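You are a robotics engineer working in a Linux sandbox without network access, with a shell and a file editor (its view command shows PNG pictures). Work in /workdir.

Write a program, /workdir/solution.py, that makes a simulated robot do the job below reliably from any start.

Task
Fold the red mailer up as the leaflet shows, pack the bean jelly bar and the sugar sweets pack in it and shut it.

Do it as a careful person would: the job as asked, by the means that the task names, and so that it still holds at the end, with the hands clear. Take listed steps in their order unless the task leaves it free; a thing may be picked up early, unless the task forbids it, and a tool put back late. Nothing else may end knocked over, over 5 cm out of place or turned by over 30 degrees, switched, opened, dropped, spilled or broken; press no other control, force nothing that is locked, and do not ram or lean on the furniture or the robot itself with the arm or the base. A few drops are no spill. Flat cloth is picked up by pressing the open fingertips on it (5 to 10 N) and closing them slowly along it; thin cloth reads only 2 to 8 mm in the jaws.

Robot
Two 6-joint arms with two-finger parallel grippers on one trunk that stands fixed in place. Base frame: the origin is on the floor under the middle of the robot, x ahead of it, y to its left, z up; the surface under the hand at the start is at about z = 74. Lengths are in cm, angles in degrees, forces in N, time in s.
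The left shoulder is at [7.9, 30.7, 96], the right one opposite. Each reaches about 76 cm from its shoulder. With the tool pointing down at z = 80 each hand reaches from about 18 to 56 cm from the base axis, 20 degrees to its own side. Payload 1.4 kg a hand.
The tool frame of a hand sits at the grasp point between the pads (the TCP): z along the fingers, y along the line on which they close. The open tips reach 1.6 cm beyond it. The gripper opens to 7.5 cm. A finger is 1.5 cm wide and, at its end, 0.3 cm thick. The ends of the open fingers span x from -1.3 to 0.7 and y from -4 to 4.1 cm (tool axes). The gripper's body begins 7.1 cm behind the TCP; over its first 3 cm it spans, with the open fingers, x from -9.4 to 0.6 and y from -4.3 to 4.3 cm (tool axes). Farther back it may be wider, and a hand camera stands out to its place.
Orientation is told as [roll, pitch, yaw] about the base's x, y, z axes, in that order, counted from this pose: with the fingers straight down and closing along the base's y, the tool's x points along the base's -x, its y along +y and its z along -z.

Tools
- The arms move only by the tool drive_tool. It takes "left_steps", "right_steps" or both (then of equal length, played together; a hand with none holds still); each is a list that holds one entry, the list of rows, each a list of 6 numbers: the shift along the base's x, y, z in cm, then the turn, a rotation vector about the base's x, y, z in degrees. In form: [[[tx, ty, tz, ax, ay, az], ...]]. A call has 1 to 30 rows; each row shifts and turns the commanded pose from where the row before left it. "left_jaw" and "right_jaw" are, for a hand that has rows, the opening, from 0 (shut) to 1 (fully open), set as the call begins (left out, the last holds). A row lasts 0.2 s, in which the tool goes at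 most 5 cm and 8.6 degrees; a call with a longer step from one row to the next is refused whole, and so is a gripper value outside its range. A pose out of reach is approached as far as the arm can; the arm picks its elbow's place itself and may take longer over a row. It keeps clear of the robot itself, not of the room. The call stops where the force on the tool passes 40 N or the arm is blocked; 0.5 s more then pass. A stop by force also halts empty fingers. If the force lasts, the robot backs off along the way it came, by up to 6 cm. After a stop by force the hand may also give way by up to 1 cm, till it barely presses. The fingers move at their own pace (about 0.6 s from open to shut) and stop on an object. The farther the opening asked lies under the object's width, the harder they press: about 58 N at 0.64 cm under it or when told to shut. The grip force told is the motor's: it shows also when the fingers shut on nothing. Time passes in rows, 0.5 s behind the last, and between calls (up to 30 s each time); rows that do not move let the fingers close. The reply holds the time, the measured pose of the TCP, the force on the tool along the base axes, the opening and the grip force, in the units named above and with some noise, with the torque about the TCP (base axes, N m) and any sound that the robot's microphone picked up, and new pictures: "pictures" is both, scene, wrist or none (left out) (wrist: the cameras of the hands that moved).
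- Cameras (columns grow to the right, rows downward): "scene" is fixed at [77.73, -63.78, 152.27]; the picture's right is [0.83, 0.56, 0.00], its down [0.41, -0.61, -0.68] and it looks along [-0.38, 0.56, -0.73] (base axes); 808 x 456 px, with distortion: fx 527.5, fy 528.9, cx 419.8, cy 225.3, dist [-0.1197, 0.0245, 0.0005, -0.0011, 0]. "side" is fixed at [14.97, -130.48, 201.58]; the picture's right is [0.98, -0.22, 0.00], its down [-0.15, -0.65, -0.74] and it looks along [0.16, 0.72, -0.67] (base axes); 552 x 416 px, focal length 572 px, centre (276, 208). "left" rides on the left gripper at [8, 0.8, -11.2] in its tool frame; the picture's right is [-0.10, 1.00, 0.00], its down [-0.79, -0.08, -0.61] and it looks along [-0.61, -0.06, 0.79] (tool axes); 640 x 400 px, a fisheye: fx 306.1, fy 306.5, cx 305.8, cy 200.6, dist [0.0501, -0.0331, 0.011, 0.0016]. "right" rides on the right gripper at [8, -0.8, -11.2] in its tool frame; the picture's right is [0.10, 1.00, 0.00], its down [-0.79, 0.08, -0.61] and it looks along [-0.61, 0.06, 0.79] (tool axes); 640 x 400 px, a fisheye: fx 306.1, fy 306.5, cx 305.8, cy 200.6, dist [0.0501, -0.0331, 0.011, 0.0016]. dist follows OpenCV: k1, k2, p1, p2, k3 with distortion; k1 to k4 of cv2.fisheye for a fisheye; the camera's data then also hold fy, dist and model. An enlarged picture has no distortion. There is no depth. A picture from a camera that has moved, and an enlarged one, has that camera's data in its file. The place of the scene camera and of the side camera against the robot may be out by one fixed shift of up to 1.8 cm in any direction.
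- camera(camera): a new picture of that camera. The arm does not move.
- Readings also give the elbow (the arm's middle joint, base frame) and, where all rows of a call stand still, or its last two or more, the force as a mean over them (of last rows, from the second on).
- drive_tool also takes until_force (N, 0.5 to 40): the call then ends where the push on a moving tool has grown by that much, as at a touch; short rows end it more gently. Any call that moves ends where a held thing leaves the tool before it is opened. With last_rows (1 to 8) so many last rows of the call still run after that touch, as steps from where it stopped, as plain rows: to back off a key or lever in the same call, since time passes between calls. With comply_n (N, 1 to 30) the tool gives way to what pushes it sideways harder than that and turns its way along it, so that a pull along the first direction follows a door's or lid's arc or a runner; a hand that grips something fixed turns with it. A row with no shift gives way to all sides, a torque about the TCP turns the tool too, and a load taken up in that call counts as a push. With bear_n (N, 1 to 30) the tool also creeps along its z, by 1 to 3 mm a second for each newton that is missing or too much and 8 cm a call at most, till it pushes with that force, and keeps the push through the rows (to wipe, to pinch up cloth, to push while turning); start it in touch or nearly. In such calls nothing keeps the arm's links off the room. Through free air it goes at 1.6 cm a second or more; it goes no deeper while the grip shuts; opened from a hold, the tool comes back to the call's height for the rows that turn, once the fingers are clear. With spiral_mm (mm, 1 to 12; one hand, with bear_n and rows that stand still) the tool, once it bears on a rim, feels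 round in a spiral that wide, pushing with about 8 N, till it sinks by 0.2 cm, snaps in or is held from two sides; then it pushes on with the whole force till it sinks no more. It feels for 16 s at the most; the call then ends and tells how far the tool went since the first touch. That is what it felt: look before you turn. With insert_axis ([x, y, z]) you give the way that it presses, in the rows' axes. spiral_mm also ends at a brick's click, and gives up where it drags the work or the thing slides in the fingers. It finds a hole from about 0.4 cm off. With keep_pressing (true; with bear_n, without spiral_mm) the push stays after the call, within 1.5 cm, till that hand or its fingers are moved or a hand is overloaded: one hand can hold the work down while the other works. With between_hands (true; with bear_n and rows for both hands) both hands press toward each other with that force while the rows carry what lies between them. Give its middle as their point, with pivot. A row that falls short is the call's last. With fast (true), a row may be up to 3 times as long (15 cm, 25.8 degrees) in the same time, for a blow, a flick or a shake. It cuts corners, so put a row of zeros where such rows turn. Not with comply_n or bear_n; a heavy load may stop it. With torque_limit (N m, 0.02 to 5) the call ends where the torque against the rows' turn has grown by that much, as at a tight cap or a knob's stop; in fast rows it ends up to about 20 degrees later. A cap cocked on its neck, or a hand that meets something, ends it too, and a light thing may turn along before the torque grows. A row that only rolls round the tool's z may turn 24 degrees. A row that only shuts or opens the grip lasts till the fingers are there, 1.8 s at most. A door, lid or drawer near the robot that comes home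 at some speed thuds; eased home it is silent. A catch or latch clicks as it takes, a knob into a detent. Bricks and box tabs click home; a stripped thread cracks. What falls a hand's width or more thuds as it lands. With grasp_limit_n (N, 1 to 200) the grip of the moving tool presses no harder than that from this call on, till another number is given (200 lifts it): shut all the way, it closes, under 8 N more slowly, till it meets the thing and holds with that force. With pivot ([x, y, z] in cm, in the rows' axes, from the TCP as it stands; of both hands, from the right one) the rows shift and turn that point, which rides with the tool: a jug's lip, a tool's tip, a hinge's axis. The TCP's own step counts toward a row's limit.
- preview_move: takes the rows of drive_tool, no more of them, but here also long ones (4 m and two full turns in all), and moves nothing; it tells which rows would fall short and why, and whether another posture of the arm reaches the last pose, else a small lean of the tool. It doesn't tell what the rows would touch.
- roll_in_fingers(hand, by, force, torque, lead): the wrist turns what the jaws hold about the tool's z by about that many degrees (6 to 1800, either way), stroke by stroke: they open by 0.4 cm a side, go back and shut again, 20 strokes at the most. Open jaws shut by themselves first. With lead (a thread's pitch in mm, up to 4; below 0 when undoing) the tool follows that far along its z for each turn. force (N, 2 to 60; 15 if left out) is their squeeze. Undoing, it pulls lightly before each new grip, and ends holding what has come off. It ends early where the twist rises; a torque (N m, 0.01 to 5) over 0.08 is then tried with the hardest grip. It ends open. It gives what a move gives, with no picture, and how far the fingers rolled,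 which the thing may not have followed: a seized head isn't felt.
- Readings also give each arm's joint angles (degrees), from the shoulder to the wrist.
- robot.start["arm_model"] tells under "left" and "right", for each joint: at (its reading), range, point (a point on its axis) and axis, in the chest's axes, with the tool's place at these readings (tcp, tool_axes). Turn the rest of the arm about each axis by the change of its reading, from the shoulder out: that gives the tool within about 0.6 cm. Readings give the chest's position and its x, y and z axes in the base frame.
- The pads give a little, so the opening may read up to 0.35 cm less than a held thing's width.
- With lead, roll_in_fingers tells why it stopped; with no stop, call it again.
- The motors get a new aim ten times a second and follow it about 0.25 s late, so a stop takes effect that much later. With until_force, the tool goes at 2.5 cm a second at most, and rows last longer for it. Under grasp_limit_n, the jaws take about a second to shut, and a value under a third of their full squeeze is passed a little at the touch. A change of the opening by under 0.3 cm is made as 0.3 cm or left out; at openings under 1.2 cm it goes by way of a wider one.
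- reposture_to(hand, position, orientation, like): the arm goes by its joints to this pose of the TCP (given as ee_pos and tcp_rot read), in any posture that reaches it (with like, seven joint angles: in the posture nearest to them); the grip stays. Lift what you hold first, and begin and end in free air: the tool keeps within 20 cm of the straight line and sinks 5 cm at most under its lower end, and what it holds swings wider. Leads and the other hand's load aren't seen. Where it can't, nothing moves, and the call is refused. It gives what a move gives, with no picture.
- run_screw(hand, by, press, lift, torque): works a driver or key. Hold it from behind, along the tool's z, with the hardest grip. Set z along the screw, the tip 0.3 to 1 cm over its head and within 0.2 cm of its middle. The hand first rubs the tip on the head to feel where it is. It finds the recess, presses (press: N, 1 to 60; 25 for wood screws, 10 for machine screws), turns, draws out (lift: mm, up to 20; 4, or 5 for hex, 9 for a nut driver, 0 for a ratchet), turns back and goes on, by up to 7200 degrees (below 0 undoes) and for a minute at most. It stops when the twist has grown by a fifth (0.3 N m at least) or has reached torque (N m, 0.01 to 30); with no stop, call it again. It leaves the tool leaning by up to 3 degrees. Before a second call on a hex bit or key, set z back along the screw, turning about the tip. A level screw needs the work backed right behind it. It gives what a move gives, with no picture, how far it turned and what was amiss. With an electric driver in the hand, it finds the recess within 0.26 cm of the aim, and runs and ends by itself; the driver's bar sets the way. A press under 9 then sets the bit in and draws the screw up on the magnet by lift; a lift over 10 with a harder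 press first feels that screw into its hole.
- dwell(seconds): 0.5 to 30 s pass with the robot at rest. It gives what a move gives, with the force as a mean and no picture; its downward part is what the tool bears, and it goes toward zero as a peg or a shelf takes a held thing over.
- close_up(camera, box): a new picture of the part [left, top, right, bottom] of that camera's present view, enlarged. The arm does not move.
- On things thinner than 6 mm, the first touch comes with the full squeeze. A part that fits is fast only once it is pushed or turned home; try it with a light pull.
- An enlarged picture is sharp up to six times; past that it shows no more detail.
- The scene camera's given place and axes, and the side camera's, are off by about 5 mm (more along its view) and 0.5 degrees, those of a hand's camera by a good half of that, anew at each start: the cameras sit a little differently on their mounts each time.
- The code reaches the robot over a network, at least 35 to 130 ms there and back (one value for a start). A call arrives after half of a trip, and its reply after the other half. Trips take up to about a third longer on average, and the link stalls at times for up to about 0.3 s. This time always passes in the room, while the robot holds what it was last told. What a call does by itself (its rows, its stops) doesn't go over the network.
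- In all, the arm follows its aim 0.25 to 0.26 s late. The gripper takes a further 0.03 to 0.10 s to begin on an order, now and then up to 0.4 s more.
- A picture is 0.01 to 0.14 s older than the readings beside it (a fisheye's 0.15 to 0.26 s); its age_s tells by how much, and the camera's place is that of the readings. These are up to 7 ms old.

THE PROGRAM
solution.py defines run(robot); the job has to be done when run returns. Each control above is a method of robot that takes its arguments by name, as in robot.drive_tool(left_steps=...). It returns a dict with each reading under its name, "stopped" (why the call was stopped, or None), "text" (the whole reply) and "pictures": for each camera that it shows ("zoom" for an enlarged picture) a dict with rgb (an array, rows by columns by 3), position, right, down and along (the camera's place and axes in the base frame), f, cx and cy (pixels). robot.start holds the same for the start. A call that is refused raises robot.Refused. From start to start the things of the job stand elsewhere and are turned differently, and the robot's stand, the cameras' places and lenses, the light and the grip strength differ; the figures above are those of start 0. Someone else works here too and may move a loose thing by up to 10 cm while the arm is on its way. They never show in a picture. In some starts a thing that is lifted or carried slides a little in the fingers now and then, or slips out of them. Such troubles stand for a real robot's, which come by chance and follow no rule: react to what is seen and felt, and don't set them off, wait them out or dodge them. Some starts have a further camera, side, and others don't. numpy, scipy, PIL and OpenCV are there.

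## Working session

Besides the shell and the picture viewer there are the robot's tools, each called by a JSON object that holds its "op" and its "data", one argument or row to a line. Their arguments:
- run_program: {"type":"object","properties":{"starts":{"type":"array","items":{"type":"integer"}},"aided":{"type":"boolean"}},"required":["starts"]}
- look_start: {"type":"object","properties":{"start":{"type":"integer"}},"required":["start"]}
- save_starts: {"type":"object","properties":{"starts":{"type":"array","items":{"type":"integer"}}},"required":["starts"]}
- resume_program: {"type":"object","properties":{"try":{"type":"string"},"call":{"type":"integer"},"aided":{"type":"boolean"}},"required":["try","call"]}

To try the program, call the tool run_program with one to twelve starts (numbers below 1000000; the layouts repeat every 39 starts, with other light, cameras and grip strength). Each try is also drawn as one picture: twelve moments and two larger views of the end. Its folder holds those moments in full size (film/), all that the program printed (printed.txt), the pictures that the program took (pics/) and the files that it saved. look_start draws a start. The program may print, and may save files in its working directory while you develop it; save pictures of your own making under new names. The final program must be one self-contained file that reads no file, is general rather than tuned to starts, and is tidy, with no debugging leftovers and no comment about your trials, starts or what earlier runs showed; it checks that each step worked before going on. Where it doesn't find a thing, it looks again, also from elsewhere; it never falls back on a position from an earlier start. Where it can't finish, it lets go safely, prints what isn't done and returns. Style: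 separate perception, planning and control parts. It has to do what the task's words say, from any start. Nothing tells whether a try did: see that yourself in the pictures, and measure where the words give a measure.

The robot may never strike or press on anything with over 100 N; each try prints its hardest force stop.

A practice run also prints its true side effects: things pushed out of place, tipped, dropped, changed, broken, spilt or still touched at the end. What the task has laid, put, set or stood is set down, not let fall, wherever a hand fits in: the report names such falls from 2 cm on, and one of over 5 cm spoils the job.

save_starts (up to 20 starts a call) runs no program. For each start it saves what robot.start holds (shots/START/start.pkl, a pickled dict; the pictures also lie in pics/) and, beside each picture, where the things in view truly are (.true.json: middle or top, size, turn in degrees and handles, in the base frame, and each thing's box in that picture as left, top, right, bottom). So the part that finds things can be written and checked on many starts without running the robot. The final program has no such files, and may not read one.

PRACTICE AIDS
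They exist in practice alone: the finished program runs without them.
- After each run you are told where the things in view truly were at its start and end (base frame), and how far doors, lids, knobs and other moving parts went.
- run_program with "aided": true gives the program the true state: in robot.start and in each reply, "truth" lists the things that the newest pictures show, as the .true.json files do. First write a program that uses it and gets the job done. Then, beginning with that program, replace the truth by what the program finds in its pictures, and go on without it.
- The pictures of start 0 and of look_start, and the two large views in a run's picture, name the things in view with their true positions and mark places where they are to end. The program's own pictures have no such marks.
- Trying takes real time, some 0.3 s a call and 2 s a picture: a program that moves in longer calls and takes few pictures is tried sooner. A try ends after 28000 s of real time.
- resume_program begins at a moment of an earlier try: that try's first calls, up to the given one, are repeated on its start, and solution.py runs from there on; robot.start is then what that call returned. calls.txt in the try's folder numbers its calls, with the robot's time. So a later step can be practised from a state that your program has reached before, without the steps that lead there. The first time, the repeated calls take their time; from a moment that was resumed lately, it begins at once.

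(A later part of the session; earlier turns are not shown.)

```bash
cd /workdir; cat dev/d_shape.py dev/e_track.py
```

```text
# ----------------------------------------------------------------------------
# Shapes for keeping clear: the arms as balls (x, y, z, radius), the card as flat panels
# ----------------------------------------------------------------------------
FINGER_BALLS = np.array([
    [0.0, 0.15, 1.1, 0.55], [-0.1, 0.25, 0.0, 0.65], [-1.3, 0.25, -0.2, 0.6], [-0.1, 0.45, -1.5, 0.7],
    [-1.4, 0.45, -1.6, 0.7], [-2.7, 0.45, -1.7, 0.7], [-0.3, 0.7, -3.2, 0.9], [-2.2, 0.7, -3.3, 0.9],
    [-4.0, 0.7, -3.4, 0.9], [-0.6, 1.1, -5.2, 1.2], [-3.0, 1.1, -5.2, 1.2], [-5.5, 1.1, -5.2, 1.2],
    [-8.2, 1.1, -6.2, 1.2]])
BODY_BALLS = np.array(
    [[x, y, -8.0, 1.5] for x in (-0.8, -3.2, -5.6, -8.0) for y in (-2.9, 0.0, 2.9)]
    + [[-4.4, 0.0, z, 3.1] for z in (-11.0, -14.0, -17.0, -19.0)]
    + [[x, 0.0, -12.0, 1.4] for x in (0.0, 2.0, 4.0, 6.0)] + [[8.6, 0.0, -12.0, 2.4]])
FINGERS = slice(0, 2 * len(FINGER_BALLS))
HAND = slice(0, 2 * len(FINGER_BALLS) + len(BODY_BALLS))
BEAM = vec(-12.0, -42.0, 83.0), vec(12.5, 42.0, 89.5)
FOOTING = vec(-12.0, -45.0, 60.0), vec(16.0, 45.0, 84.0)
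MAST = np.array([[0.0, 0.0, z, 3.5] for z in range(90, 135, 3)])


def robot_balls(side, tool, gap):
    """The balls of a hand and its arm: fingers, gripper, wrist, forearm, upper arm."""
    fingers = np.vstack([(FINGER_BALLS + [0, gap / 2, 0, 0]) * [1, s, 1, 1] for s in (1, -1)])
    hand = np.vstack([fingers, BODY_BALLS])
    hand[:, :3] = apply(tool, hand[:, :3])
    shoulder, elbow, knuckle, wrist = forward(side, backward(side, tool)[0])[1]
    motor = unit(np.cross(np.cross(EZ, wrist - ARM_ROOT[side]), knuckle - wrist))
    arm = [[*(wrist + motor * d), 3.4] for d in (3.0, 6.0)] + [[*(knuckle + motor * 4.0), 4.0]]
    for a, b, count, radius in ((wrist, knuckle, 2, 3.6), (knuckle, elbow, 7, 4.2), (elbow, shoulder, 6, 4.8)):
        arm += [[*(a + (b - a) * k / count), radius] for k in range(count)]
    return np.vstack([hand, arm])


def ball_gap(a, b):
    d = np.linalg.norm(a[:, None, :3] - b[None, :, :3], axis=2)
    return float(np.min(d - a[:, None, 3] - b[None, :, 3]))


def box_gap(balls, low, high):
    outside = np.maximum(np.maximum(low - balls[:, :3], balls[:, :3] - high), 0.0)
    return float(np.min(np.linalg.norm(outside, axis=1) - balls[:, 3]))


def trunk_gap(balls):
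    """Room between a hand with its wrist and the robot's own beam and mast."""
    near = balls[:HAND.stop + 6]
    return min(box_gap(near, *BEAM), box_gap(near, *FOOTING), ball_gap(near, MAST))


def panel_borders(outline):
    """Half planes (nx, ny, offset) that bound a panel."""
    hull = cv2.convexHull(outline.astype(np.float32)).reshape(-1, 2).astype(float)
    along = np.roll(hull, -1, 0) - hull
    normals = np.column_stack([along[:, 1], -along[:, 0]]) / np.linalg.norm(along, axis=1)[:, None]
    normals *= np.sign(np.sum(normals * (hull - hull.mean(0)), axis=1))[:, None]
    return np.column_stack([normals, np.sum(normals * hull, axis=1)])


BORDERS = {name: panel_borders(panel.outline) for name, panel in PANELS.items()}


def beyond_panel(name, flat):
    """How far points of the blank's plane lie outside a panel (below 0: inside)."""
    border = BORDERS[name]
    return np.max(flat[..., :2] @ border[:, :2].T - border[:, 2], axis=-1)


def card_gap(balls, frames, names):
    least = np.inf
    for name in names:
        local = apply(inverse(frames[name]), balls[:, :3])
        d = np.hypot(np.maximum(beyond_panel(name, local), 0.0), local[:, 2] - CARD / 2)
        least = min(least, float(np.min(d - balls[:, 3])) - CARD / 2)
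    return least


def cast_on_card(eye, rays, frames):
    """For each ray the number of the first panel that it meets (-1: none) and the distance."""
    first, reach = np.full(len(rays), -1), np.full(len(rays), np.inf)
    for k, name in enumerate(PANELS):
        back = inverse(frames[name])
        origin, local = apply(back, eye), rays @ back[:3, :3].T
        t = (CARD / 2 - origin[2]) / np.where(np.abs(local[:, 2]) < 1e-6, 1e-6, local[:, 2])
        hit = (t > 0) & (t < reach) & (beyond_panel(name, origin + local * t[:, None]) < 0)
        first[hit], reach[hit] = k, t[hit]
    return first, reach


def hidden_by_robot(eye, rays, reach, balls, margin):
    """Which rays pass through an arm, the mast or the beam before they have gone their reach."""
    balls = np.vstack([balls, MAST])
    towards = balls[:, :3] - eye
    t = rays @ towards.T
    miss = np.sum(towards ** 2, axis=1) - t ** 2
    hidden = np.any((miss < (balls[:, 3] + margin) ** 2) & (t > 0) & (t < reach[:, None] + balls[:, 3]), axis=1)
    steps = np.where(np.abs(rays) < 1e-9, 1e-9, rays)
    a, b = (BEAM[0] - margin - eye) / steps, (BEAM[1] + margin - eye) / steps
    enter, leave = np.minimum(a, b).max(1), np.maximum(a, b).min(1)
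    return hidden | ((enter < leave) & (enter > 0) & (enter < reach))


# ----------------------------------------------------------------------------
# Perception: one estimate holds the errors of the arms and cameras and the
# state of the mailer, and is fitted to the card's edges in the pictures
# ----------------------------------------------------------------------------
ARM_DOUBT = np.r_[[4.0] * 6, [1.5] * 3, [0.6] * 2, [0.3] * 3, [0.25] * 3]
FIXED_DOUBT = np.r_[[0.5] * 3, [1.0] * 3]
TUNE_AT = {"left": slice(0, 17), "right": slice(17, 34), "scene": slice(34, 40), "side": slice(40, 46)}
TUNES = 46
STATES = TUNES + 6 + len(HINGES)
HINGE_AT = {name: TUNES + 6 + k for k, name in enumerate(HINGES)}
SHAKE = np.r_[[0.2] * 3, [0.1] * 3]
NAMES = list(PANELS)


def lineage(name):
    return [] if name == "floor" else lineage(PANELS[name].parent) + [name]


def edge_marks(spacing=0.6):
    """Points along the cut edges and creases: panel number, place, outward normal."""
    marks = []
    for k, panel in enumerate(PANELS.values()):
        for a, b in zip(panel.outline, np.roll(panel.outline, -1, 0)):
            count = max(1, int(round(np.linalg.norm(b - a) / spacing)))
            t = unit(b - a)
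            marks += [[k, *(a + (b - a) * (i + 0.5) / count), t[1], -t[0]] for i in range(count)]
    marks = np.array(marks)
    level = np.zeros((len(marks), 1))
    return marks[:, 0].astype(int), np.hstack([marks[:, 1:3], level + CARD / 2]), np.hstack([marks[:, 3:], level])


MARK_PANEL, MARK_POINT, MARK_NORMAL = edge_marks()
CARRIED_BY = np.array([[hinge in lineage(name) for hinge in HINGES] for name in NAMES])


def sample(image, pixels):
    """Values of an image at a two-dimensional array of pixels."""
    pixels = pixels.astype(np.float32)
    return cv2.remap(image, pixels[..., 0], pixels[..., 1], cv2.INTER_LINEAR, borderMode=cv2.BORDER_REPLICATE)


class View(Picture):
    """A picture with the readings of its moment and the measures that edges are found in."""

    def __init__(self, camera, data, reply):
        super().__init__(data)
        self.camera = camera
        self.joints = {side: read_joints(reply, side) for side in SIDES}
        self.gaps = {side: reply[side + "_finger_gap"] for side in SIDES}
        if camera in SIDES:
            self.mount = inverse(read_pose(reply, camera)) @ self.pose
        smooth = cv2.GaussianBlur(self.rgb.astype(np.float32), (0, 0), 0.7)
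        red, green = smooth[..., 0], smooth[..., 1]
        self.redness = (red - green) / (red + green + 12.0)
        self.shade = np.log(smooth + 8.0)


class Estimate:
    def __init__(self):
        self.tune = np.zeros(TUNES)
        self.pose = np.eye(4)
        self.angles = dict.fromkeys(HINGES, 0.0)
        self.cov = np.diag(np.r_[ARM_DOUBT, ARM_DOUBT, FIXED_DOUBT, FIXED_DOUBT, np.full(STATES - TUNES, 0.01)] ** 2)

    # -- the arms and cameras as they truly stand
    def footing(self, side, tune):
        t = tune[TUNE_AT[side]]
        return frame(None, t[6:9]) @ turn_about(vec(35.0, 0.0, 74.0), vec(t[9], t[10], 0.0))

    def tool(self, side, joints, tune=None):
        tune = self.tune if tune is None else tune
        return self.footing(side, tune) @ forward(side, joints + tune[TUNE_AT[side]][:6])[0]

    def joints_for(self, side, tool):
        """The joint readings at which the tool truly has this pose, and their slack."""
        q, slack = backward(side, inverse(self.footing(side, self.tune)) @ tool)
        q = q - self.tune[TUNE_AT[side]][:6]
        return q, min(slack, backward(side, forward(side, q)[0])[1], q[2] - FOREARM_BEND - 10.0)

    def eye(self, view, tune=None):
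        tune = self.tune if tune is None else tune
        t = tune[TUNE_AT[view.camera]][-6:]
        given = view.mount if view.camera in SIDES else view.pose
        pose = frame(rotvec(t[:3]) @ given[:3, :3], given[:3, 3] + t[3:])
        return self.tool(view.camera, view.joints[view.camera], tune) @ pose if view.camera in SIDES else pose

    def screening_balls(self, view):
        balls = []
        for side in SIDES:
            own = robot_balls(side, self.tool(side, view.joints[side]), view.gaps[side])
            balls.append(own[:HAND.stop - 5] if side == view.camera else own)
        return np.vstack(balls)

    # -- the mailer
    def frames(self, **changes):
        return panel_frames(self.pose, {**self.angles, **changes})

    def loosen(self, shift=0.0, yaw=0.0, lift=0.0, **hinges):
        """Admit that the mailer may have moved by so much since it was last seen."""
        extra = np.zeros(STATES)
        extra[TUNES:TUNES + 6] = shift, shift, lift, 4.0 * lift, 4.0 * lift, yaw
        for name, doubt in hinges.items():
            extra[HINGE_AT[name]] = doubt
        self.cov = self.cov + np.diag(extra ** 2)

    def moved(self, step):
        """Pose and hinge angles after a step of the state."""
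        pose = frame(rotvec(step[TUNES + 3:TUNES + 6]) @ self.pose[:3, :3], self.pose[:3, 3] + step[TUNES:TUNES + 3])
        return pose, {name: angle + step[HINGE_AT[name]] for name, angle in self.angles.items()}

    def eye_twists(self, view, tune):
        """Turn (radians) and shift of a camera for a unit of each of its errors."""
        eye = self.eye(view, tune)
        twists = np.zeros((6, TUNES))
        for k in range(TUNES)[TUNE_AT[view.camera]]:
            D = (self.eye(view, tune + 0.01 * np.eye(TUNES)[k]) @ inverse(eye) - np.eye(4)) / 0.01
            twists[:, k] = D[2, 1], D[0, 2], D[1, 0], *D[:3, 3]
        return twists

    def fit(self, views, rounds=9):
        """Fit the state to the card's edges in some views; returns for each (edges expected, edges matched)."""
        size = STATES + 6 * len(views)
        prior = np.zeros((size, size))
        prior[:STATES, :STATES] = np.linalg.inv(self.cov)
        prior[STATES:, STATES:] = np.diag(np.tile(SHAKE, len(views)) ** -2.0)
        spread = np.linalg.inv(prior)
        twists = [self.eye_twists(view, self.tune) for view in views]
        screens = [self.screening_balls(view) for view in views]
        x = np.zeros(size)
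        for turn in range(rounds):
            pose, angles = self.moved(x)
            frames = panel_frames(pose, angles)
            rows, offsets, widths, owners = [], [], [], []
            for k, view in enumerate(views):
                own = slice(STATES + 6 * k, STATES + 6 * k + 6)
                eye = self.eye(view, self.tune + x[:TUNES])
                eye = frame(rotvec(x[own][:3]) @ eye[:3, :3], eye[:3, 3] + x[own][3:])
                edges = Edges(view, eye, frames, screens[k])
                J = np.zeros((len(edges.points), size))
                J[:, :TUNES] = -edges.wrench @ twists[k]
                J[:, TUNES:STATES] = edges.mailer_slopes(frames)
                J[:, own] = -edges.slopes_about(eye[:3, 3])
                doubt = np.sqrt(np.sum((J @ spread) * J, axis=1))
                width = np.clip(2.5 * doubt, 3.0, 60.0) * 0.62 ** turn + 2.5
                rows.append(J), widths.append(width), offsets.append(edges.search(width))
                owners.append(np.full(len(J), k))
            J, offset, width, owner = (np.concatenate(part) for part in (rows, offsets, widths, owners))
            found = np.isfinite(offset)
            offset = np.nan_to_num(offset)
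            step = np.zeros(size)
            for _ in range(6):
                weight = found / (1 + ((offset - J @ step) / (0.3 * width)) ** 2) ** 2 / (0.4 * width) ** 2
                information = prior + J.T @ (J * weight[:, None])
                step = np.linalg.solve(information, J.T @ (weight * offset) - prior @ x)
            x += step
        matched = found & (np.abs(offset - J @ step) < 1.3)
        self.pose, self.angles = self.moved(x)
        self.tune = self.tune + x[:TUNES]
        self.cov = np.linalg.inv(information)[:STATES, :STATES]
        return [(int(np.sum(owner == k)), int(np.sum(matched & (owner == k)))) for k in range(len(views))]


class Edges:
    """The card's edges that a camera should see, for one state of the mailer."""

    def __init__(self, view, eye, frames, screens):
        self.view = view
        stack = np.array([frames[name] for name in NAMES])[MARK_PANEL]
        middle = np.einsum("nij,nj->ni", stack[:, :3, :3], MARK_POINT) + stack[:, :3, 3]
        outward = np.einsum("nij,nj->ni", stack[:, :3, :3], MARK_NORMAL)
        face, origin = stack[:, :3, 2], eye[:3, 3]
        reach = np.linalg.norm(middle - origin, axis=1)
        rays = (middle - origin) / reach[:, None]
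        across = np.cross(rays, np.cross(outward, face))
        across /= np.linalg.norm(across, axis=1)[:, None] + 1e-9
        across *= np.sign(np.sum(across * outward, axis=1))[:, None]
        points = middle + face * (CARD / 2 * np.sign(np.sum(across * face, axis=1)))[:, None]
        pixels = view.project(points, eye)
        keep = ((pixels > 5).all(1) & (pixels < [view.width - 6, view.height - 6]).all(1)
                & (rays @ eye[:3, 2] > 0.3))
        keep[keep] = ~hidden_by_robot(origin, rays[keep], reach[keep], screens, 0.3)
        index = np.flatnonzero(keep)
        probe = np.maximum(4.0 * reach[index] / view.focal[0], 0.45)[:, None] * across[index]
        inner = middle[index] - 0.1 * outward[index] - origin
        outer = points[index] + probe - origin
        both = np.vstack([inner, outer])
        first, depth = cast_on_card(origin, both / np.linalg.norm(both, axis=1)[:, None], frames)
        seen = first[:len(index)] == MARK_PANEL[index]
        index = index[seen & (first[len(index):] < 0)]
        self.panel, self.points, self.pixels = MARK_PANEL[index], points[index], pixels[index]
        slope = np.stack([view.project(self.points + 0.01 * axis, eye) - self.pixels for axis in np.eye(3)], 2) / 0.01
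        along = np.einsum("nij,nj->ni", slope, np.cross(outward, face)[index])
        normal = np.column_stack([along[:, 1], -along[:, 0]]) / (np.linalg.norm(along, axis=1)[:, None] + 1e-9)
        self.normal = normal * np.sign(np.einsum("ni,nij,nj->n", normal, slope, across[index]))[:, None]
        push = np.einsum("ni,nij->nj", self.normal, slope)
        self.wrench = np.hstack([np.cross(self.points, push), push])

    def slopes_about(self, centre):
        """Pixels that each edge moves for a degree about each axis through a point, and for a cm along it."""
        push = self.wrench[:, 3:]
        return np.hstack([np.radians(np.cross(self.points - centre, push)), push])

    def mailer_slopes(self, frames):
        whole = self.slopes_about(frames["floor"][:3, 3])
        columns = [whole[:, 3:], whole[:, :3]]
        for k, name in enumerate(HINGES):
            axis, point = frames[name][:3, :3] @ PANELS[name].axis, apply(frames[name], PANELS[name].point)
            turn = np.radians(self.wrench @ np.r_[axis, np.cross(point, axis)])
            columns.append((turn * CARRIED_BY[self.panel, k])[:, None])
        return np.hstack(columns)

    def search(self, width):
        """How far along its normal each edge lies in the picture (nan: not found)."""
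        if not len(width):
            return np.zeros(0)
        half = np.ceil(width.max()) + 3.0
        s = np.arange(-half, half + 0.1, 0.5)
        lines = self.pixels[:, None] + s[None, :, None] * self.normal[:, None]
        red, shade = sample(self.view.redness, lines), sample(self.view.shade, lines)
        inside, outside = red[:, :-12], red[:, 12:]
        brighter = shade[:, 12:, 1] - shade[:, :-12, 1]
        likely = (inside > 0.25) & (inside - outside > 0.17) & (brighter > 0.1)
        steep = shade[:, 7:-5, 1] - shade[:, 5:-7, 1] + red[:, 5:-7] - red[:, 7:-5]
        s = s[6:-6]
        score = steep * likely * np.exp(-0.5 * (s / width[:, None]) ** 2) * (np.abs(s) <= width[:, None])
        best = np.clip(score.argmax(1), 1, len(s) - 2)
        rows = np.arange(len(best))
        a, b, c = (steep[rows, best + k] for k in (-1, 0, 1))
        fine = np.clip(0.25 * (a - c) / np.minimum(a - 2 * b + c, -1e-6), -0.25, 0.25)
        return np.where(score.max(1) > 0.03, s[best] + fine, np.nan)
```

```bash
cd /workdir; cat dev/f_plan.py dev/g_hands.py
```

```text
# ----------------------------------------------------------------------------
# Planning: the hands' routes for each fold. They are written for the right
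# hand in the mailer's frame and mirrored for the left one. Moments are in N cm.
# ----------------------------------------------------------------------------
TABLE = 74.0
WANTED_ROOM = 2.5
OPENING = 7.5
GRASP = vec(0.0, 0.0, 0.0)
BALL, BALL_RADIUS = vec(0.0, 0.0, 1.15), 0.45
NOTHING = (0.0, 0.0, 0.0)
FRONTWARD = (0.0, -1.0, 0.0)
SPRING_BACK = 21.0
CREASE_SET = (0.0, 20.0, 34.0, 100.0, 170.0), (0.0, 5.0, 14.0, 54.0, 90.0)
YIELD = {"front": 44.0, "back": 44.0, "lid": 40.0, "tuck": 38.0, "side": 22.0, "rim": 12.0, "wing": 25.0, "ear": 12.0}
OTHER = {"left": "right", "right": "left"}
TAG = {"left": "L", "right": "R"}


class Goal:
    """A true pose of the tool, and the force and moment that a point of the tool is to give there."""

    def __init__(self, pose, force=NOTHING, point=TIP, moment=NOTHING):
        self.pose, self.point = pose, point
        self.force, self.moment = np.asarray(force, float), np.asarray(moment, float)

    def shifted(self, shift):
        return Goal(frame(None, shift) @ self.pose, point=self.point)

    def drawn_back(self, distance):
        return self.shifted(-distance * self.pose[:3, 2])

    def giving(self, force=NOTHING, moment=NOTHING, point=None):
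        return Goal(self.pose, force, self.point if point is None else point, moment)


class Stage:
    """The frame of the mailer or of one of its panels, with x towards one hand's own side."""

    def __init__(self, pose, side):
        self.sign = -MIRROR[side]
        self.axes, self.origin = pose[:3, :3] * [self.sign, 1.0, 1.0], pose[:3, 3]

    def goal(self, place, along, camera, point=TIP, force=NOTHING):
        """The goal that brings a point of the tool to a place, with its fingers and its camera in given directions."""
        R = tool_axes(self.axes @ along, self.axes @ camera)
        point = point * [1.0, self.sign, 1.0]
        return Goal(frame(R, self.origin + self.axes @ place - R @ point), self.axes @ force, point)


def parked(side):
    m = MIRROR[side]
    return Goal(frame(rotvec(-20.0 * m * EZ) @ TOOL_DOWN, vec(30.0, 32.0 * m, 97.0)))


class Room:
    """What one arm has to keep clear of: the table, the mailer, other things, the trunk and the other arm."""

    def __init__(self, estimate, side, gap, other, obstacles):
        self.side, self.gap, self.other, self.obstacles = side, gap, other, obstacles
        self.estimate, self.frames = estimate, estimate.frames()

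    def at(self, tool):
        balls = robot_balls(self.side, tool, self.gap)
        return min(card_gap(balls, self.frames, PANELS), trunk_gap(balls), ball_gap(balls, self.other),
                   np.min(balls[:, 2] - balls[:, 3]) - TABLE, backward(self.side, tool)[1] / 2 + 1.0,
                   *(box_gap(balls, low, high) for low, high in self.obstacles))

    def shortfall(self, poses, worst):
        """By how much a way along joint paths comes nearer to things than is wanted, or than its ends are."""
        q = [backward(self.side, pose)[0] for pose in poses]
        path = [forward(self.side, a + (b - a) * s)[0] for a, b in zip(q, q[1:])
                for s in np.linspace(0, 1, 3 + int(np.abs(b - a).max() / 5))]
        ends = [(self.at(pose), pose[:3, 3]) for pose in (poses[0], poses[-1])]
        short = 0.0
        for tool in path:
            wanted = min(WANTED_ROOM, *(room + 0.25 * np.linalg.norm(tool[:3, 3] - p) for room, p in ends))
            short = max(short, wanted - self.at(tool))
            if short >= worst:
                break
        return short

    def way(self, start, goal):
        random = np.random.default_rng(0)
        best, least = [], self.shortfall([start, goal.pose], np.inf)
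        for attempt in range(150):
            if least < 0.2 + 0.005 * attempt:
                break
            shares = [random.uniform(0.2, 0.8)] if attempt % 3 == 0 else random.uniform((0, 0.6), (0.4, 1))
            vias = []
            for share in shares:
                via = blend(blend(start, goal.pose, share), parked(self.side).pose, random.uniform(0, 1) ** 2)
                shift = random.normal((0.0, MIRROR[self.side], 1.5), 1.0) * (1.5 + attempt / 40)
                vias.append(frame(None, shift) @ via)
            short = self.shortfall([start, *vias, goal.pose], least)
            if short < least:
                best, least = vias, short
        return [Goal(via) for via in best] + [goal]


def lid_down_pose(pose, angle):
    """The mailer's pose when its floor is turned up by an angle about the back crease."""
    back = PANELS["back"]
    return pose @ turn_about(back.point, -back.axis * angle)


def hold_on_back_wall(pose, side):
    return Stage(pose, side).goal((4.0, 12.0, CARD), (-0.8, -0.68, -1.0), (1.0, -0.14, 0.0))


def hold_on_floor(pose, side):
    return Stage(pose, side).goal((4.15, -0.8, CARD), (-0.15, 0.42, -1.0), (-0.36, -0.93, 0.0))


class Flap:
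    """A flap that is taken up by its free edge with the outer pad of the open hand."""

    def __init__(self, stage, hinge, outward, length, strength, camera):
        self.stage, self.hinge, self.outward, self.camera = stage, vec(*hinge), outward, camera
        self.length, self.load = length, strength / length

    def goal(self, angle, lean, depth=0.0, inward=0.0, upward=0.0, short=0.0):
        """The pad on the edge with its tip a depth below it, or the tip on the face once the flap is steep."""
        along = -sind(lean) * self.outward - cosd(lean) * EZ
        radial = cosd(angle) * self.outward + sind(angle) * EZ
        place = self.hinge + self.length * radial + depth * (along if angle + lean < 90 else -radial)
        pad = TIP + EY * OPENING / 2 * np.sign(np.cross(along, self.camera) @ self.outward)
        return self.stage.goal(place + short * self.outward, along, self.camera, pad,
                               upward * EZ - inward * self.outward)

    def bent(self, angle, rest):
        return self.load * np.clip((angle - rest) / SPRING_BACK, 0.0, 1.0) + 0.3

    def pushed(self, angle, lean, depth, across, along):
        """A goal with forces across the flap and along it towards its crease."""
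        return self.goal(angle, lean, depth, along * cosd(angle) + across * sind(angle),
                         across * cosd(angle) - along * sind(angle))

    def friction_lift(self, squeeze, top=36.0, lean=8.0):
        """Press on the table, slide against the flat edge and take it up, pushing along the card all the way."""
        route = [self.goal(0, lean, 0, 0, -6, 1.2), self.goal(0, lean, 0, 2, -6), self.goal(0, lean, 0, squeeze + 1, -5)]
        for a in np.linspace(0.0, top, 8):
            route.append(self.pushed(a, lean, 0, self.bent(a, 0.0), squeeze * np.interp(a, (30.0, 60.0), (1.0, 0.5))))
        return route

    def scoop(self, rest, top):
        """Set the tip under a raised edge and push the flap up to an angle."""
        depth = float(np.clip(self.length * sind(rest) - 0.2, 0.0, 1.8))

        def lean(a):
            return np.interp(a, (25.0, 70.0), (15.0, 45.0))
        route = [self.goal(rest, lean(rest), depth, short=3.0), self.goal(rest, lean(rest), depth)]
        for a in np.linspace(rest, top, 2 + int((top - rest) / 9))[1:]:
            slope = max(lean(a), 90.0 - a) if a + lean(a) < 90 else 90.0 - a
            push = self.bent(a, rest) * self.length / (self.length - depth)
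            route.append(self.goal(a, lean(a), np.interp(a, (35.0, 55.0), (depth, 1.8)), push * cosd(slope) + 1.0 * (a < 45),
                                   push * sind(slope)))
        return route


def floor_flap(pose, side):
    return Flap(Stage(pose, side), (2.6, HALF_DEPTH, 0.0), -EY, HALF_DEPTH + LID_Y, YIELD["back"], -EX)


def side_flap(pose, side):
    return Flap(Stage(pose, side), (HALF_WIDTH, -1.0, 0.0), EX, INNER_END - HALF_WIDTH, YIELD["side"], FRONTWARD)


def inner_flap(pose, side, rise=0.0):
    return Flap(Stage(pose, side), (RIM_X, -1.0, rise), EX, INNER_END - RIM_X, YIELD["side"], FRONTWARD)


def turn_over(pose, side, rest):
    """Take the raised inner wall right over the outer one. Pushing level bends the first of the two creases."""
    route = [inner_flap(pose, side).goal(rest, 8, 1.0, short=short) for short in (2.5, 0.0)]
    for a in np.linspace(rest, 172.0, 16)[1:]:
        flap = inner_flap(pose, side, np.interp(a, (rest, rest + 20.0, 90.0, 130.0), (0.0, 1.3, 1.3, 0.4)))
        depth = np.interp(a, (60.0, 110.0), (1.0, 2.6))
        across = flap.bent(a, rest) * np.interp(a, (75.0, 110.0), (1.0, 1.5))
        along = min(7.0, across * np.tan(np.radians(max(95.0 - a, 0.0))))
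        route.append(flap.pushed(a, np.interp(a, (60.0, 120.0), (8.0, 45.0)), depth, across, along))
    return route


def outer_flap(pose, side):
    return Flap(Stage(pose, side), (HALF_WIDTH, -1.0, 0.0), EX, 6.6, YIELD["side"], FRONTWARD)


def front_grip(frames, side):
    return Stage(frames["front"], side).goal((3.2, -10.9, CARD / 2), EY, EX, GRASP)


def front_swing(pose, side, floor, front, loaded=True):
    """The grip on the front wall, with the floor at an angle on the back crease and the front crease bent."""
    frames = panel_frames(lid_down_pose(pose, floor), {"front": front})
    goal = front_grip(frames, side)
    foot = apply(inverse(goal.pose) @ pose, PANELS["back"].point)
    bearing = YIELD["front"] / (2 * HALF_DEPTH * cosd(floor)) if loaded else 0.0
    return goal.giving(-bearing * EZ, point=foot)


def set_after(angle):
    """The angle that a crease springs back to from a bend."""
    return float(np.interp(angle, *CREASE_SET))


def strain(angle, rest):
    """The share of its yield moment that a crease gives at an angle."""
    bend = max(float(np.interp(rest, *CREASE_SET[::-1])), rest + 20.0)
    return float(np.clip((angle - rest) / (bend - rest), 0.0, 1.0))


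def seen_from(side, angles):
    """Hinge angles as the right hand's plans name them."""
    swap = {"L": "R", "R": "L"} if side == "left" else {}
    return {name[:-1] + swap.get(name[-1], name[-1]): angle for name, angle in angles.items()}


def attitude(keys, at):
    """Directions of the fingers and of the camera between keys of (value, lean in x, lean in y, camera's bearing)."""
    keys = np.array(keys, float)
    x, y, bearing = (np.interp(at, keys[:, 0], keys[:, k]) for k in (1, 2, 3))
    return vec(x, y, -1.0), vec(sind(bearing), -cosd(bearing), 0.0)


class Push:
    """The shut fingertips take a flap round its crease, pressing on a spot of its outer face."""

    def __init__(self, hinge, spot, strength, keys, touched=None):
        self.hinge, self.spot, self.keys, self.touched = hinge, vec(*spot, 0.0), keys, touched or hinge
        panel = PANELS[hinge]
        self.force = strength / np.linalg.norm(np.cross(self.spot - panel.point, panel.axis))

    def goal(self, pose, side, angles, angle, load=0.0):
        flap = panel_frames(np.eye(4), {**seen_from(side, angles), self.hinge: angle})[self.touched]
        along, camera = attitude(self.keys, angle)
        overhang = np.tan(np.arcsin(np.clip(-unit(along) @ flap[:3, 2], 0.0, 0.7)))
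        place = apply(flap, self.spot - (BALL_RADIUS + 2.3 * overhang) * EZ)
        return Stage(pose, side).goal(place, along, camera, BALL, load * self.force * flap[:3, 2])


EAR_PUSH = {
    "front": Push("front_earR", (14.9, -9.8), YIELD["ear"],
                  [(-15, -0.1, 0.35, -62), (70, -0.7, 0.31, -48), (156, -1.04, -0.05, -55)]),
    "back": Push("back_earR", (14.9, 9.8), YIELD["ear"],
                 [(-15, -0.9, -0.07, -33), (70, -1.0, 0.1, -62), (156, -1.0, 0.65, -80)])}


def ear_grip(pose, side, wall, angle, ear):
    """A grip on the upper corner of an ear, by which its wall is drawn upright."""
    back = 1.0 if wall == "back" else -1.0
    frames = panel_frames(np.eye(4), {wall: angle, wall + "_earR": ear})
    lean = (42.0 if wall == "back" else 17.0) - back * (92.0 - angle)
    place = apply(frames[wall + "_earR"], (15.2, 10.5 * back, CARD / 2))
    return Stage(pose, side).goal(place, (0.0, sind(lean), -cosd(lean)), FRONTWARD, vec(-0.3, 0.0, 0.6))


NUDGE = {
    "back": Push("back", (12.8, 17.0), 14.0, [(40, -0.9, -0.07, -33), (100, -0.9, 0.1, -45)], "wingR"),
    "front": Push("front", (9.0, -11.6), 16.0, [(40, -0.5, 0.35, 90), (100, -0.5, 0.2, 90)])}


def roll_up(pose, side, outer, bend=None, force=NOTHING):
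    """One fingertip on the outer wall; with a bend, the other one on the inner wall: the goal and the opening."""
    rim = min(0.95 * (bend or 0.0), 80.0)
    frames = panel_frames(np.eye(4), {"outerR": outer, "rimR": rim, "innerR": (bend or 0.0) - rim})
    spot = apply(frames["outerR"], (HALF_WIDTH + np.interp(bend or 0.0, (85.0, 125.0), (5.1, 2.8)), -1.0, 0.0))
    span = OPENING * unit(EX - EZ)
    if bend:
        span = spot - apply(frames["innerR"], (INNER_X + 4.0, -1.0, 0.0))
    elif outer < 45.0:
        spot = apply(frames["outerR"], (RIM_X + 0.2, -1.0, 0.0)) - 1.4 * unit(EX + EZ)
    if span[2] > 0.0 or (bend or 0.0) > 150.0:
        span[2] = min(span[2], 0.0) * (bend < 170.0)
    gap = float(np.linalg.norm(span))
    along = vec(span[2], 0.45 * gap, -span[0])
    return Stage(pose, side).goal(spot, along, FRONTWARD, TIP - EY * gap / 2, force), gap


# ----------------------------------------------------------------------------
# Control: moves to true poses, with a lead for the force to push with and for the joints' friction
# ----------------------------------------------------------------------------
JOINT_FRICTION = vec(0.2, 0.65, 0.3, 0.35, 0.35, 0.3)


class Hands:
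    def __init__(self, robot, estimate):
        self.robot, self.estimate, self.reply = robot, estimate, robot.start
        self.sent, self.rest, self.lead, self.slip = {}, {}, {}, {}
        self.clicks = 0
        for side in SIDES:
            self.anchor(side)

    def anchor(self, side):
        self.sent[side] = read_pose(self.reply, side)
        self.rest[side] = backward(side, self.sent[side])[0]
        self.lead[side], self.slip[side] = np.zeros(6), np.zeros(6)

    def joints(self, side):
        return backward(side, read_pose(self.reply, side))[0]

    def pose(self, side):
        return self.estimate.tool(side, self.joints(side))

    def aim(self, side):
        return self.estimate.tool(side, self.rest[side])

    def gap(self, side):
        return self.reply[side + "_finger_gap"]

    def balls(self, side):
        return robot_balls(side, self.pose(side), self.gap(side))

    def pushing(self, side, point=TIP):
        """The force that a point of the tool pushes with, reckoned from how far the joints trail their aim."""
        q = self.joints(side)
        trail = backward(side, self.sent[side])[0] - q - self.slip[side]
        per_newton = np.column_stack([joint_lead(side, q, axis, point) for axis in np.eye(3)])
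        return np.linalg.lstsq(per_newton / JOINT_FRICTION[:, None], trail / JOINT_FRICTION, rcond=None)[0]

    def move(self, routes, step=1.0, jaws=None, by_joints=False, hold=0, **options):
        """Move each hand through its goals, all in step; returns why it was stopped, or None."""
        routes = {side: route if isinstance(route, list) else [route] for side, route in routes.items()}
        states = {side: [(self.rest[side], self.lead[side], self.slip[side])] for side in routes}
        for leg in zip(*routes.values()):
            ways = {side: self.way(side, states[side][-1], goal, by_joints) for side, goal in zip(routes, leg)}
            count = max(self.rows_needed(side, way, step) for side, way in ways.items())
            for side, way in ways.items():
                for k in range(count):
                    q, lead = way((k + 1) / count)
                    before, _, slip = states[side][-1]
                    states[side].append((q, lead, np.clip(slip + 2.0 * (q - before), -JOINT_FRICTION, JOINT_FRICTION)))
        return self.send({side: rows[1:] + rows[-1:] * hold for side, rows in states.items()}, jaws or {}, options)

    def way(self, side, state, goal, by_joints):
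        q0, lead0, _ = state
        q1 = self.estimate.joints_for(side, goal.pose)[0]
        lead1 = joint_lead(side, q1, goal.force, goal.point, goal.moment)
        start = self.estimate.tool(side, q0)

        def at(s):
            q = q0 + (q1 - q0) * s if by_joints else self.estimate.joints_for(side, blend(start, goal.pose, s))[0]
            return q, lead0 + (lead1 - lead0) * s
        return at

    @staticmethod
    def rows_needed(side, way, step):
        poses = [forward(side, sum(way(s)))[0] for s in np.linspace(0, 1, 7)]
        rows = np.array([row_between(a, b) for a, b in zip(poses, poses[1:])])
        turn = min(6.5, 4.0 * step)
        need = max(np.linalg.norm(rows[:, :3], axis=1).max() / step, np.linalg.norm(rows[:, 3:], axis=1).max() / turn)
        return max(1, int(np.ceil(6 * need - 0.01)))

    def send(self, states, jaws, options):
        poses = {side: [forward(side, sum(state))[0] for state in rows] for side, rows in states.items()}
        total = len(next(iter(states.values())))
        for begin in range(0, total, 30):
            end = min(begin + 30, total)
            call = dict(options)
            for side in states:
                chain = [self.sent[side]] + poses[side][begin:end]
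                call[side + "_steps"] = [[row_between(a, b).tolist() for a, b in zip(chain, chain[1:])]]
                if side in jaws:
                    call[side + "_jaw"] = float(np.clip(jaws[side] / OPENING, 0.0, 1.0))
                self.sent[side] = chain[-1]
                self.rest[side], self.lead[side], self.slip[side] = states[side][end - 1]
            self.reply = self.robot.drive_tool(**call)
            self.clicks += "click" in self.reply["text"]
            trouble = self.reply["stopped"] or ("out of reach" in self.reply["text"] and "out of reach")
            if trouble:
                for side in states:
                    self.anchor(side)
                return trouble
        return None

    def behind(self, side, goal):
        """The newtons that a push lacks, told by how far its point trails the goal."""
        way, q = unit(goal.force), self.joints(side)
        eased = forward(side, q + joint_lead(side, q, way, goal.point))[0]
        give = way @ (apply(eased, goal.point) - apply(forward(side, q)[0], goal.point))
        return float(way @ (apply(goal.pose, goal.point) - apply(self.pose(side), goal.point)) / give)

    def push(self, side, route, spare, extra=0.0, step=1.0):
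        """Push through goals one at a time, mending the planned force by up to some newtons as the card answers."""
        for goal in route:
            extra = float(np.clip(extra, -np.linalg.norm(goal.force), spare))
            trouble = self.move({side: goal.giving(goal.force + extra * unit(goal.force))}, step)
            if trouble:
                return None
            extra += 0.6 * self.behind(side, goal)
        return extra

    def travel(self, side, goal, gap=None, obstacles=()):
        """Go through free air to a goal, round whatever is in the way."""
        gap = self.gap(side) if gap is None else gap
        room = Room(self.estimate, side, max(gap, self.gap(side)), self.balls(OTHER[side]), obstacles)
        return self.move({side: room.way(self.aim(side), goal)}, step=4.0, by_joints=True, jaws={side: gap})

    def wait(self, sides, rows=2, jaws=None, **options):
        states = {side: [(self.rest[side], self.lead[side], self.slip[side])] * rows for side in sides}
        return self.send(states, jaws or {}, options)

    def grip(self, side, opening, force=200):
        return self.wait([side], 3, {side: opening}, grasp_limit_n=force)

    def settle(self, *sides, tries=2):
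        """Take out what friction or a load has left of the way."""
        for _ in range(tries):
            off = [side for side in sides
                   if np.linalg.norm(apply(self.pose(side), TIP) - apply(self.aim(side), TIP)) > 0.15]
            if not off:
                return
            for side in off:
                self.slip[side] = self.slip[side] + np.clip(self.rest[side] - self.joints(side), -1.0, 1.0)
            self.wait(off)


def row_between(a, b):
    return np.r_[b[:3, 3] - a[:3, 3], turn_of(b[:3, :3] @ a[:3, :3].T)]
```

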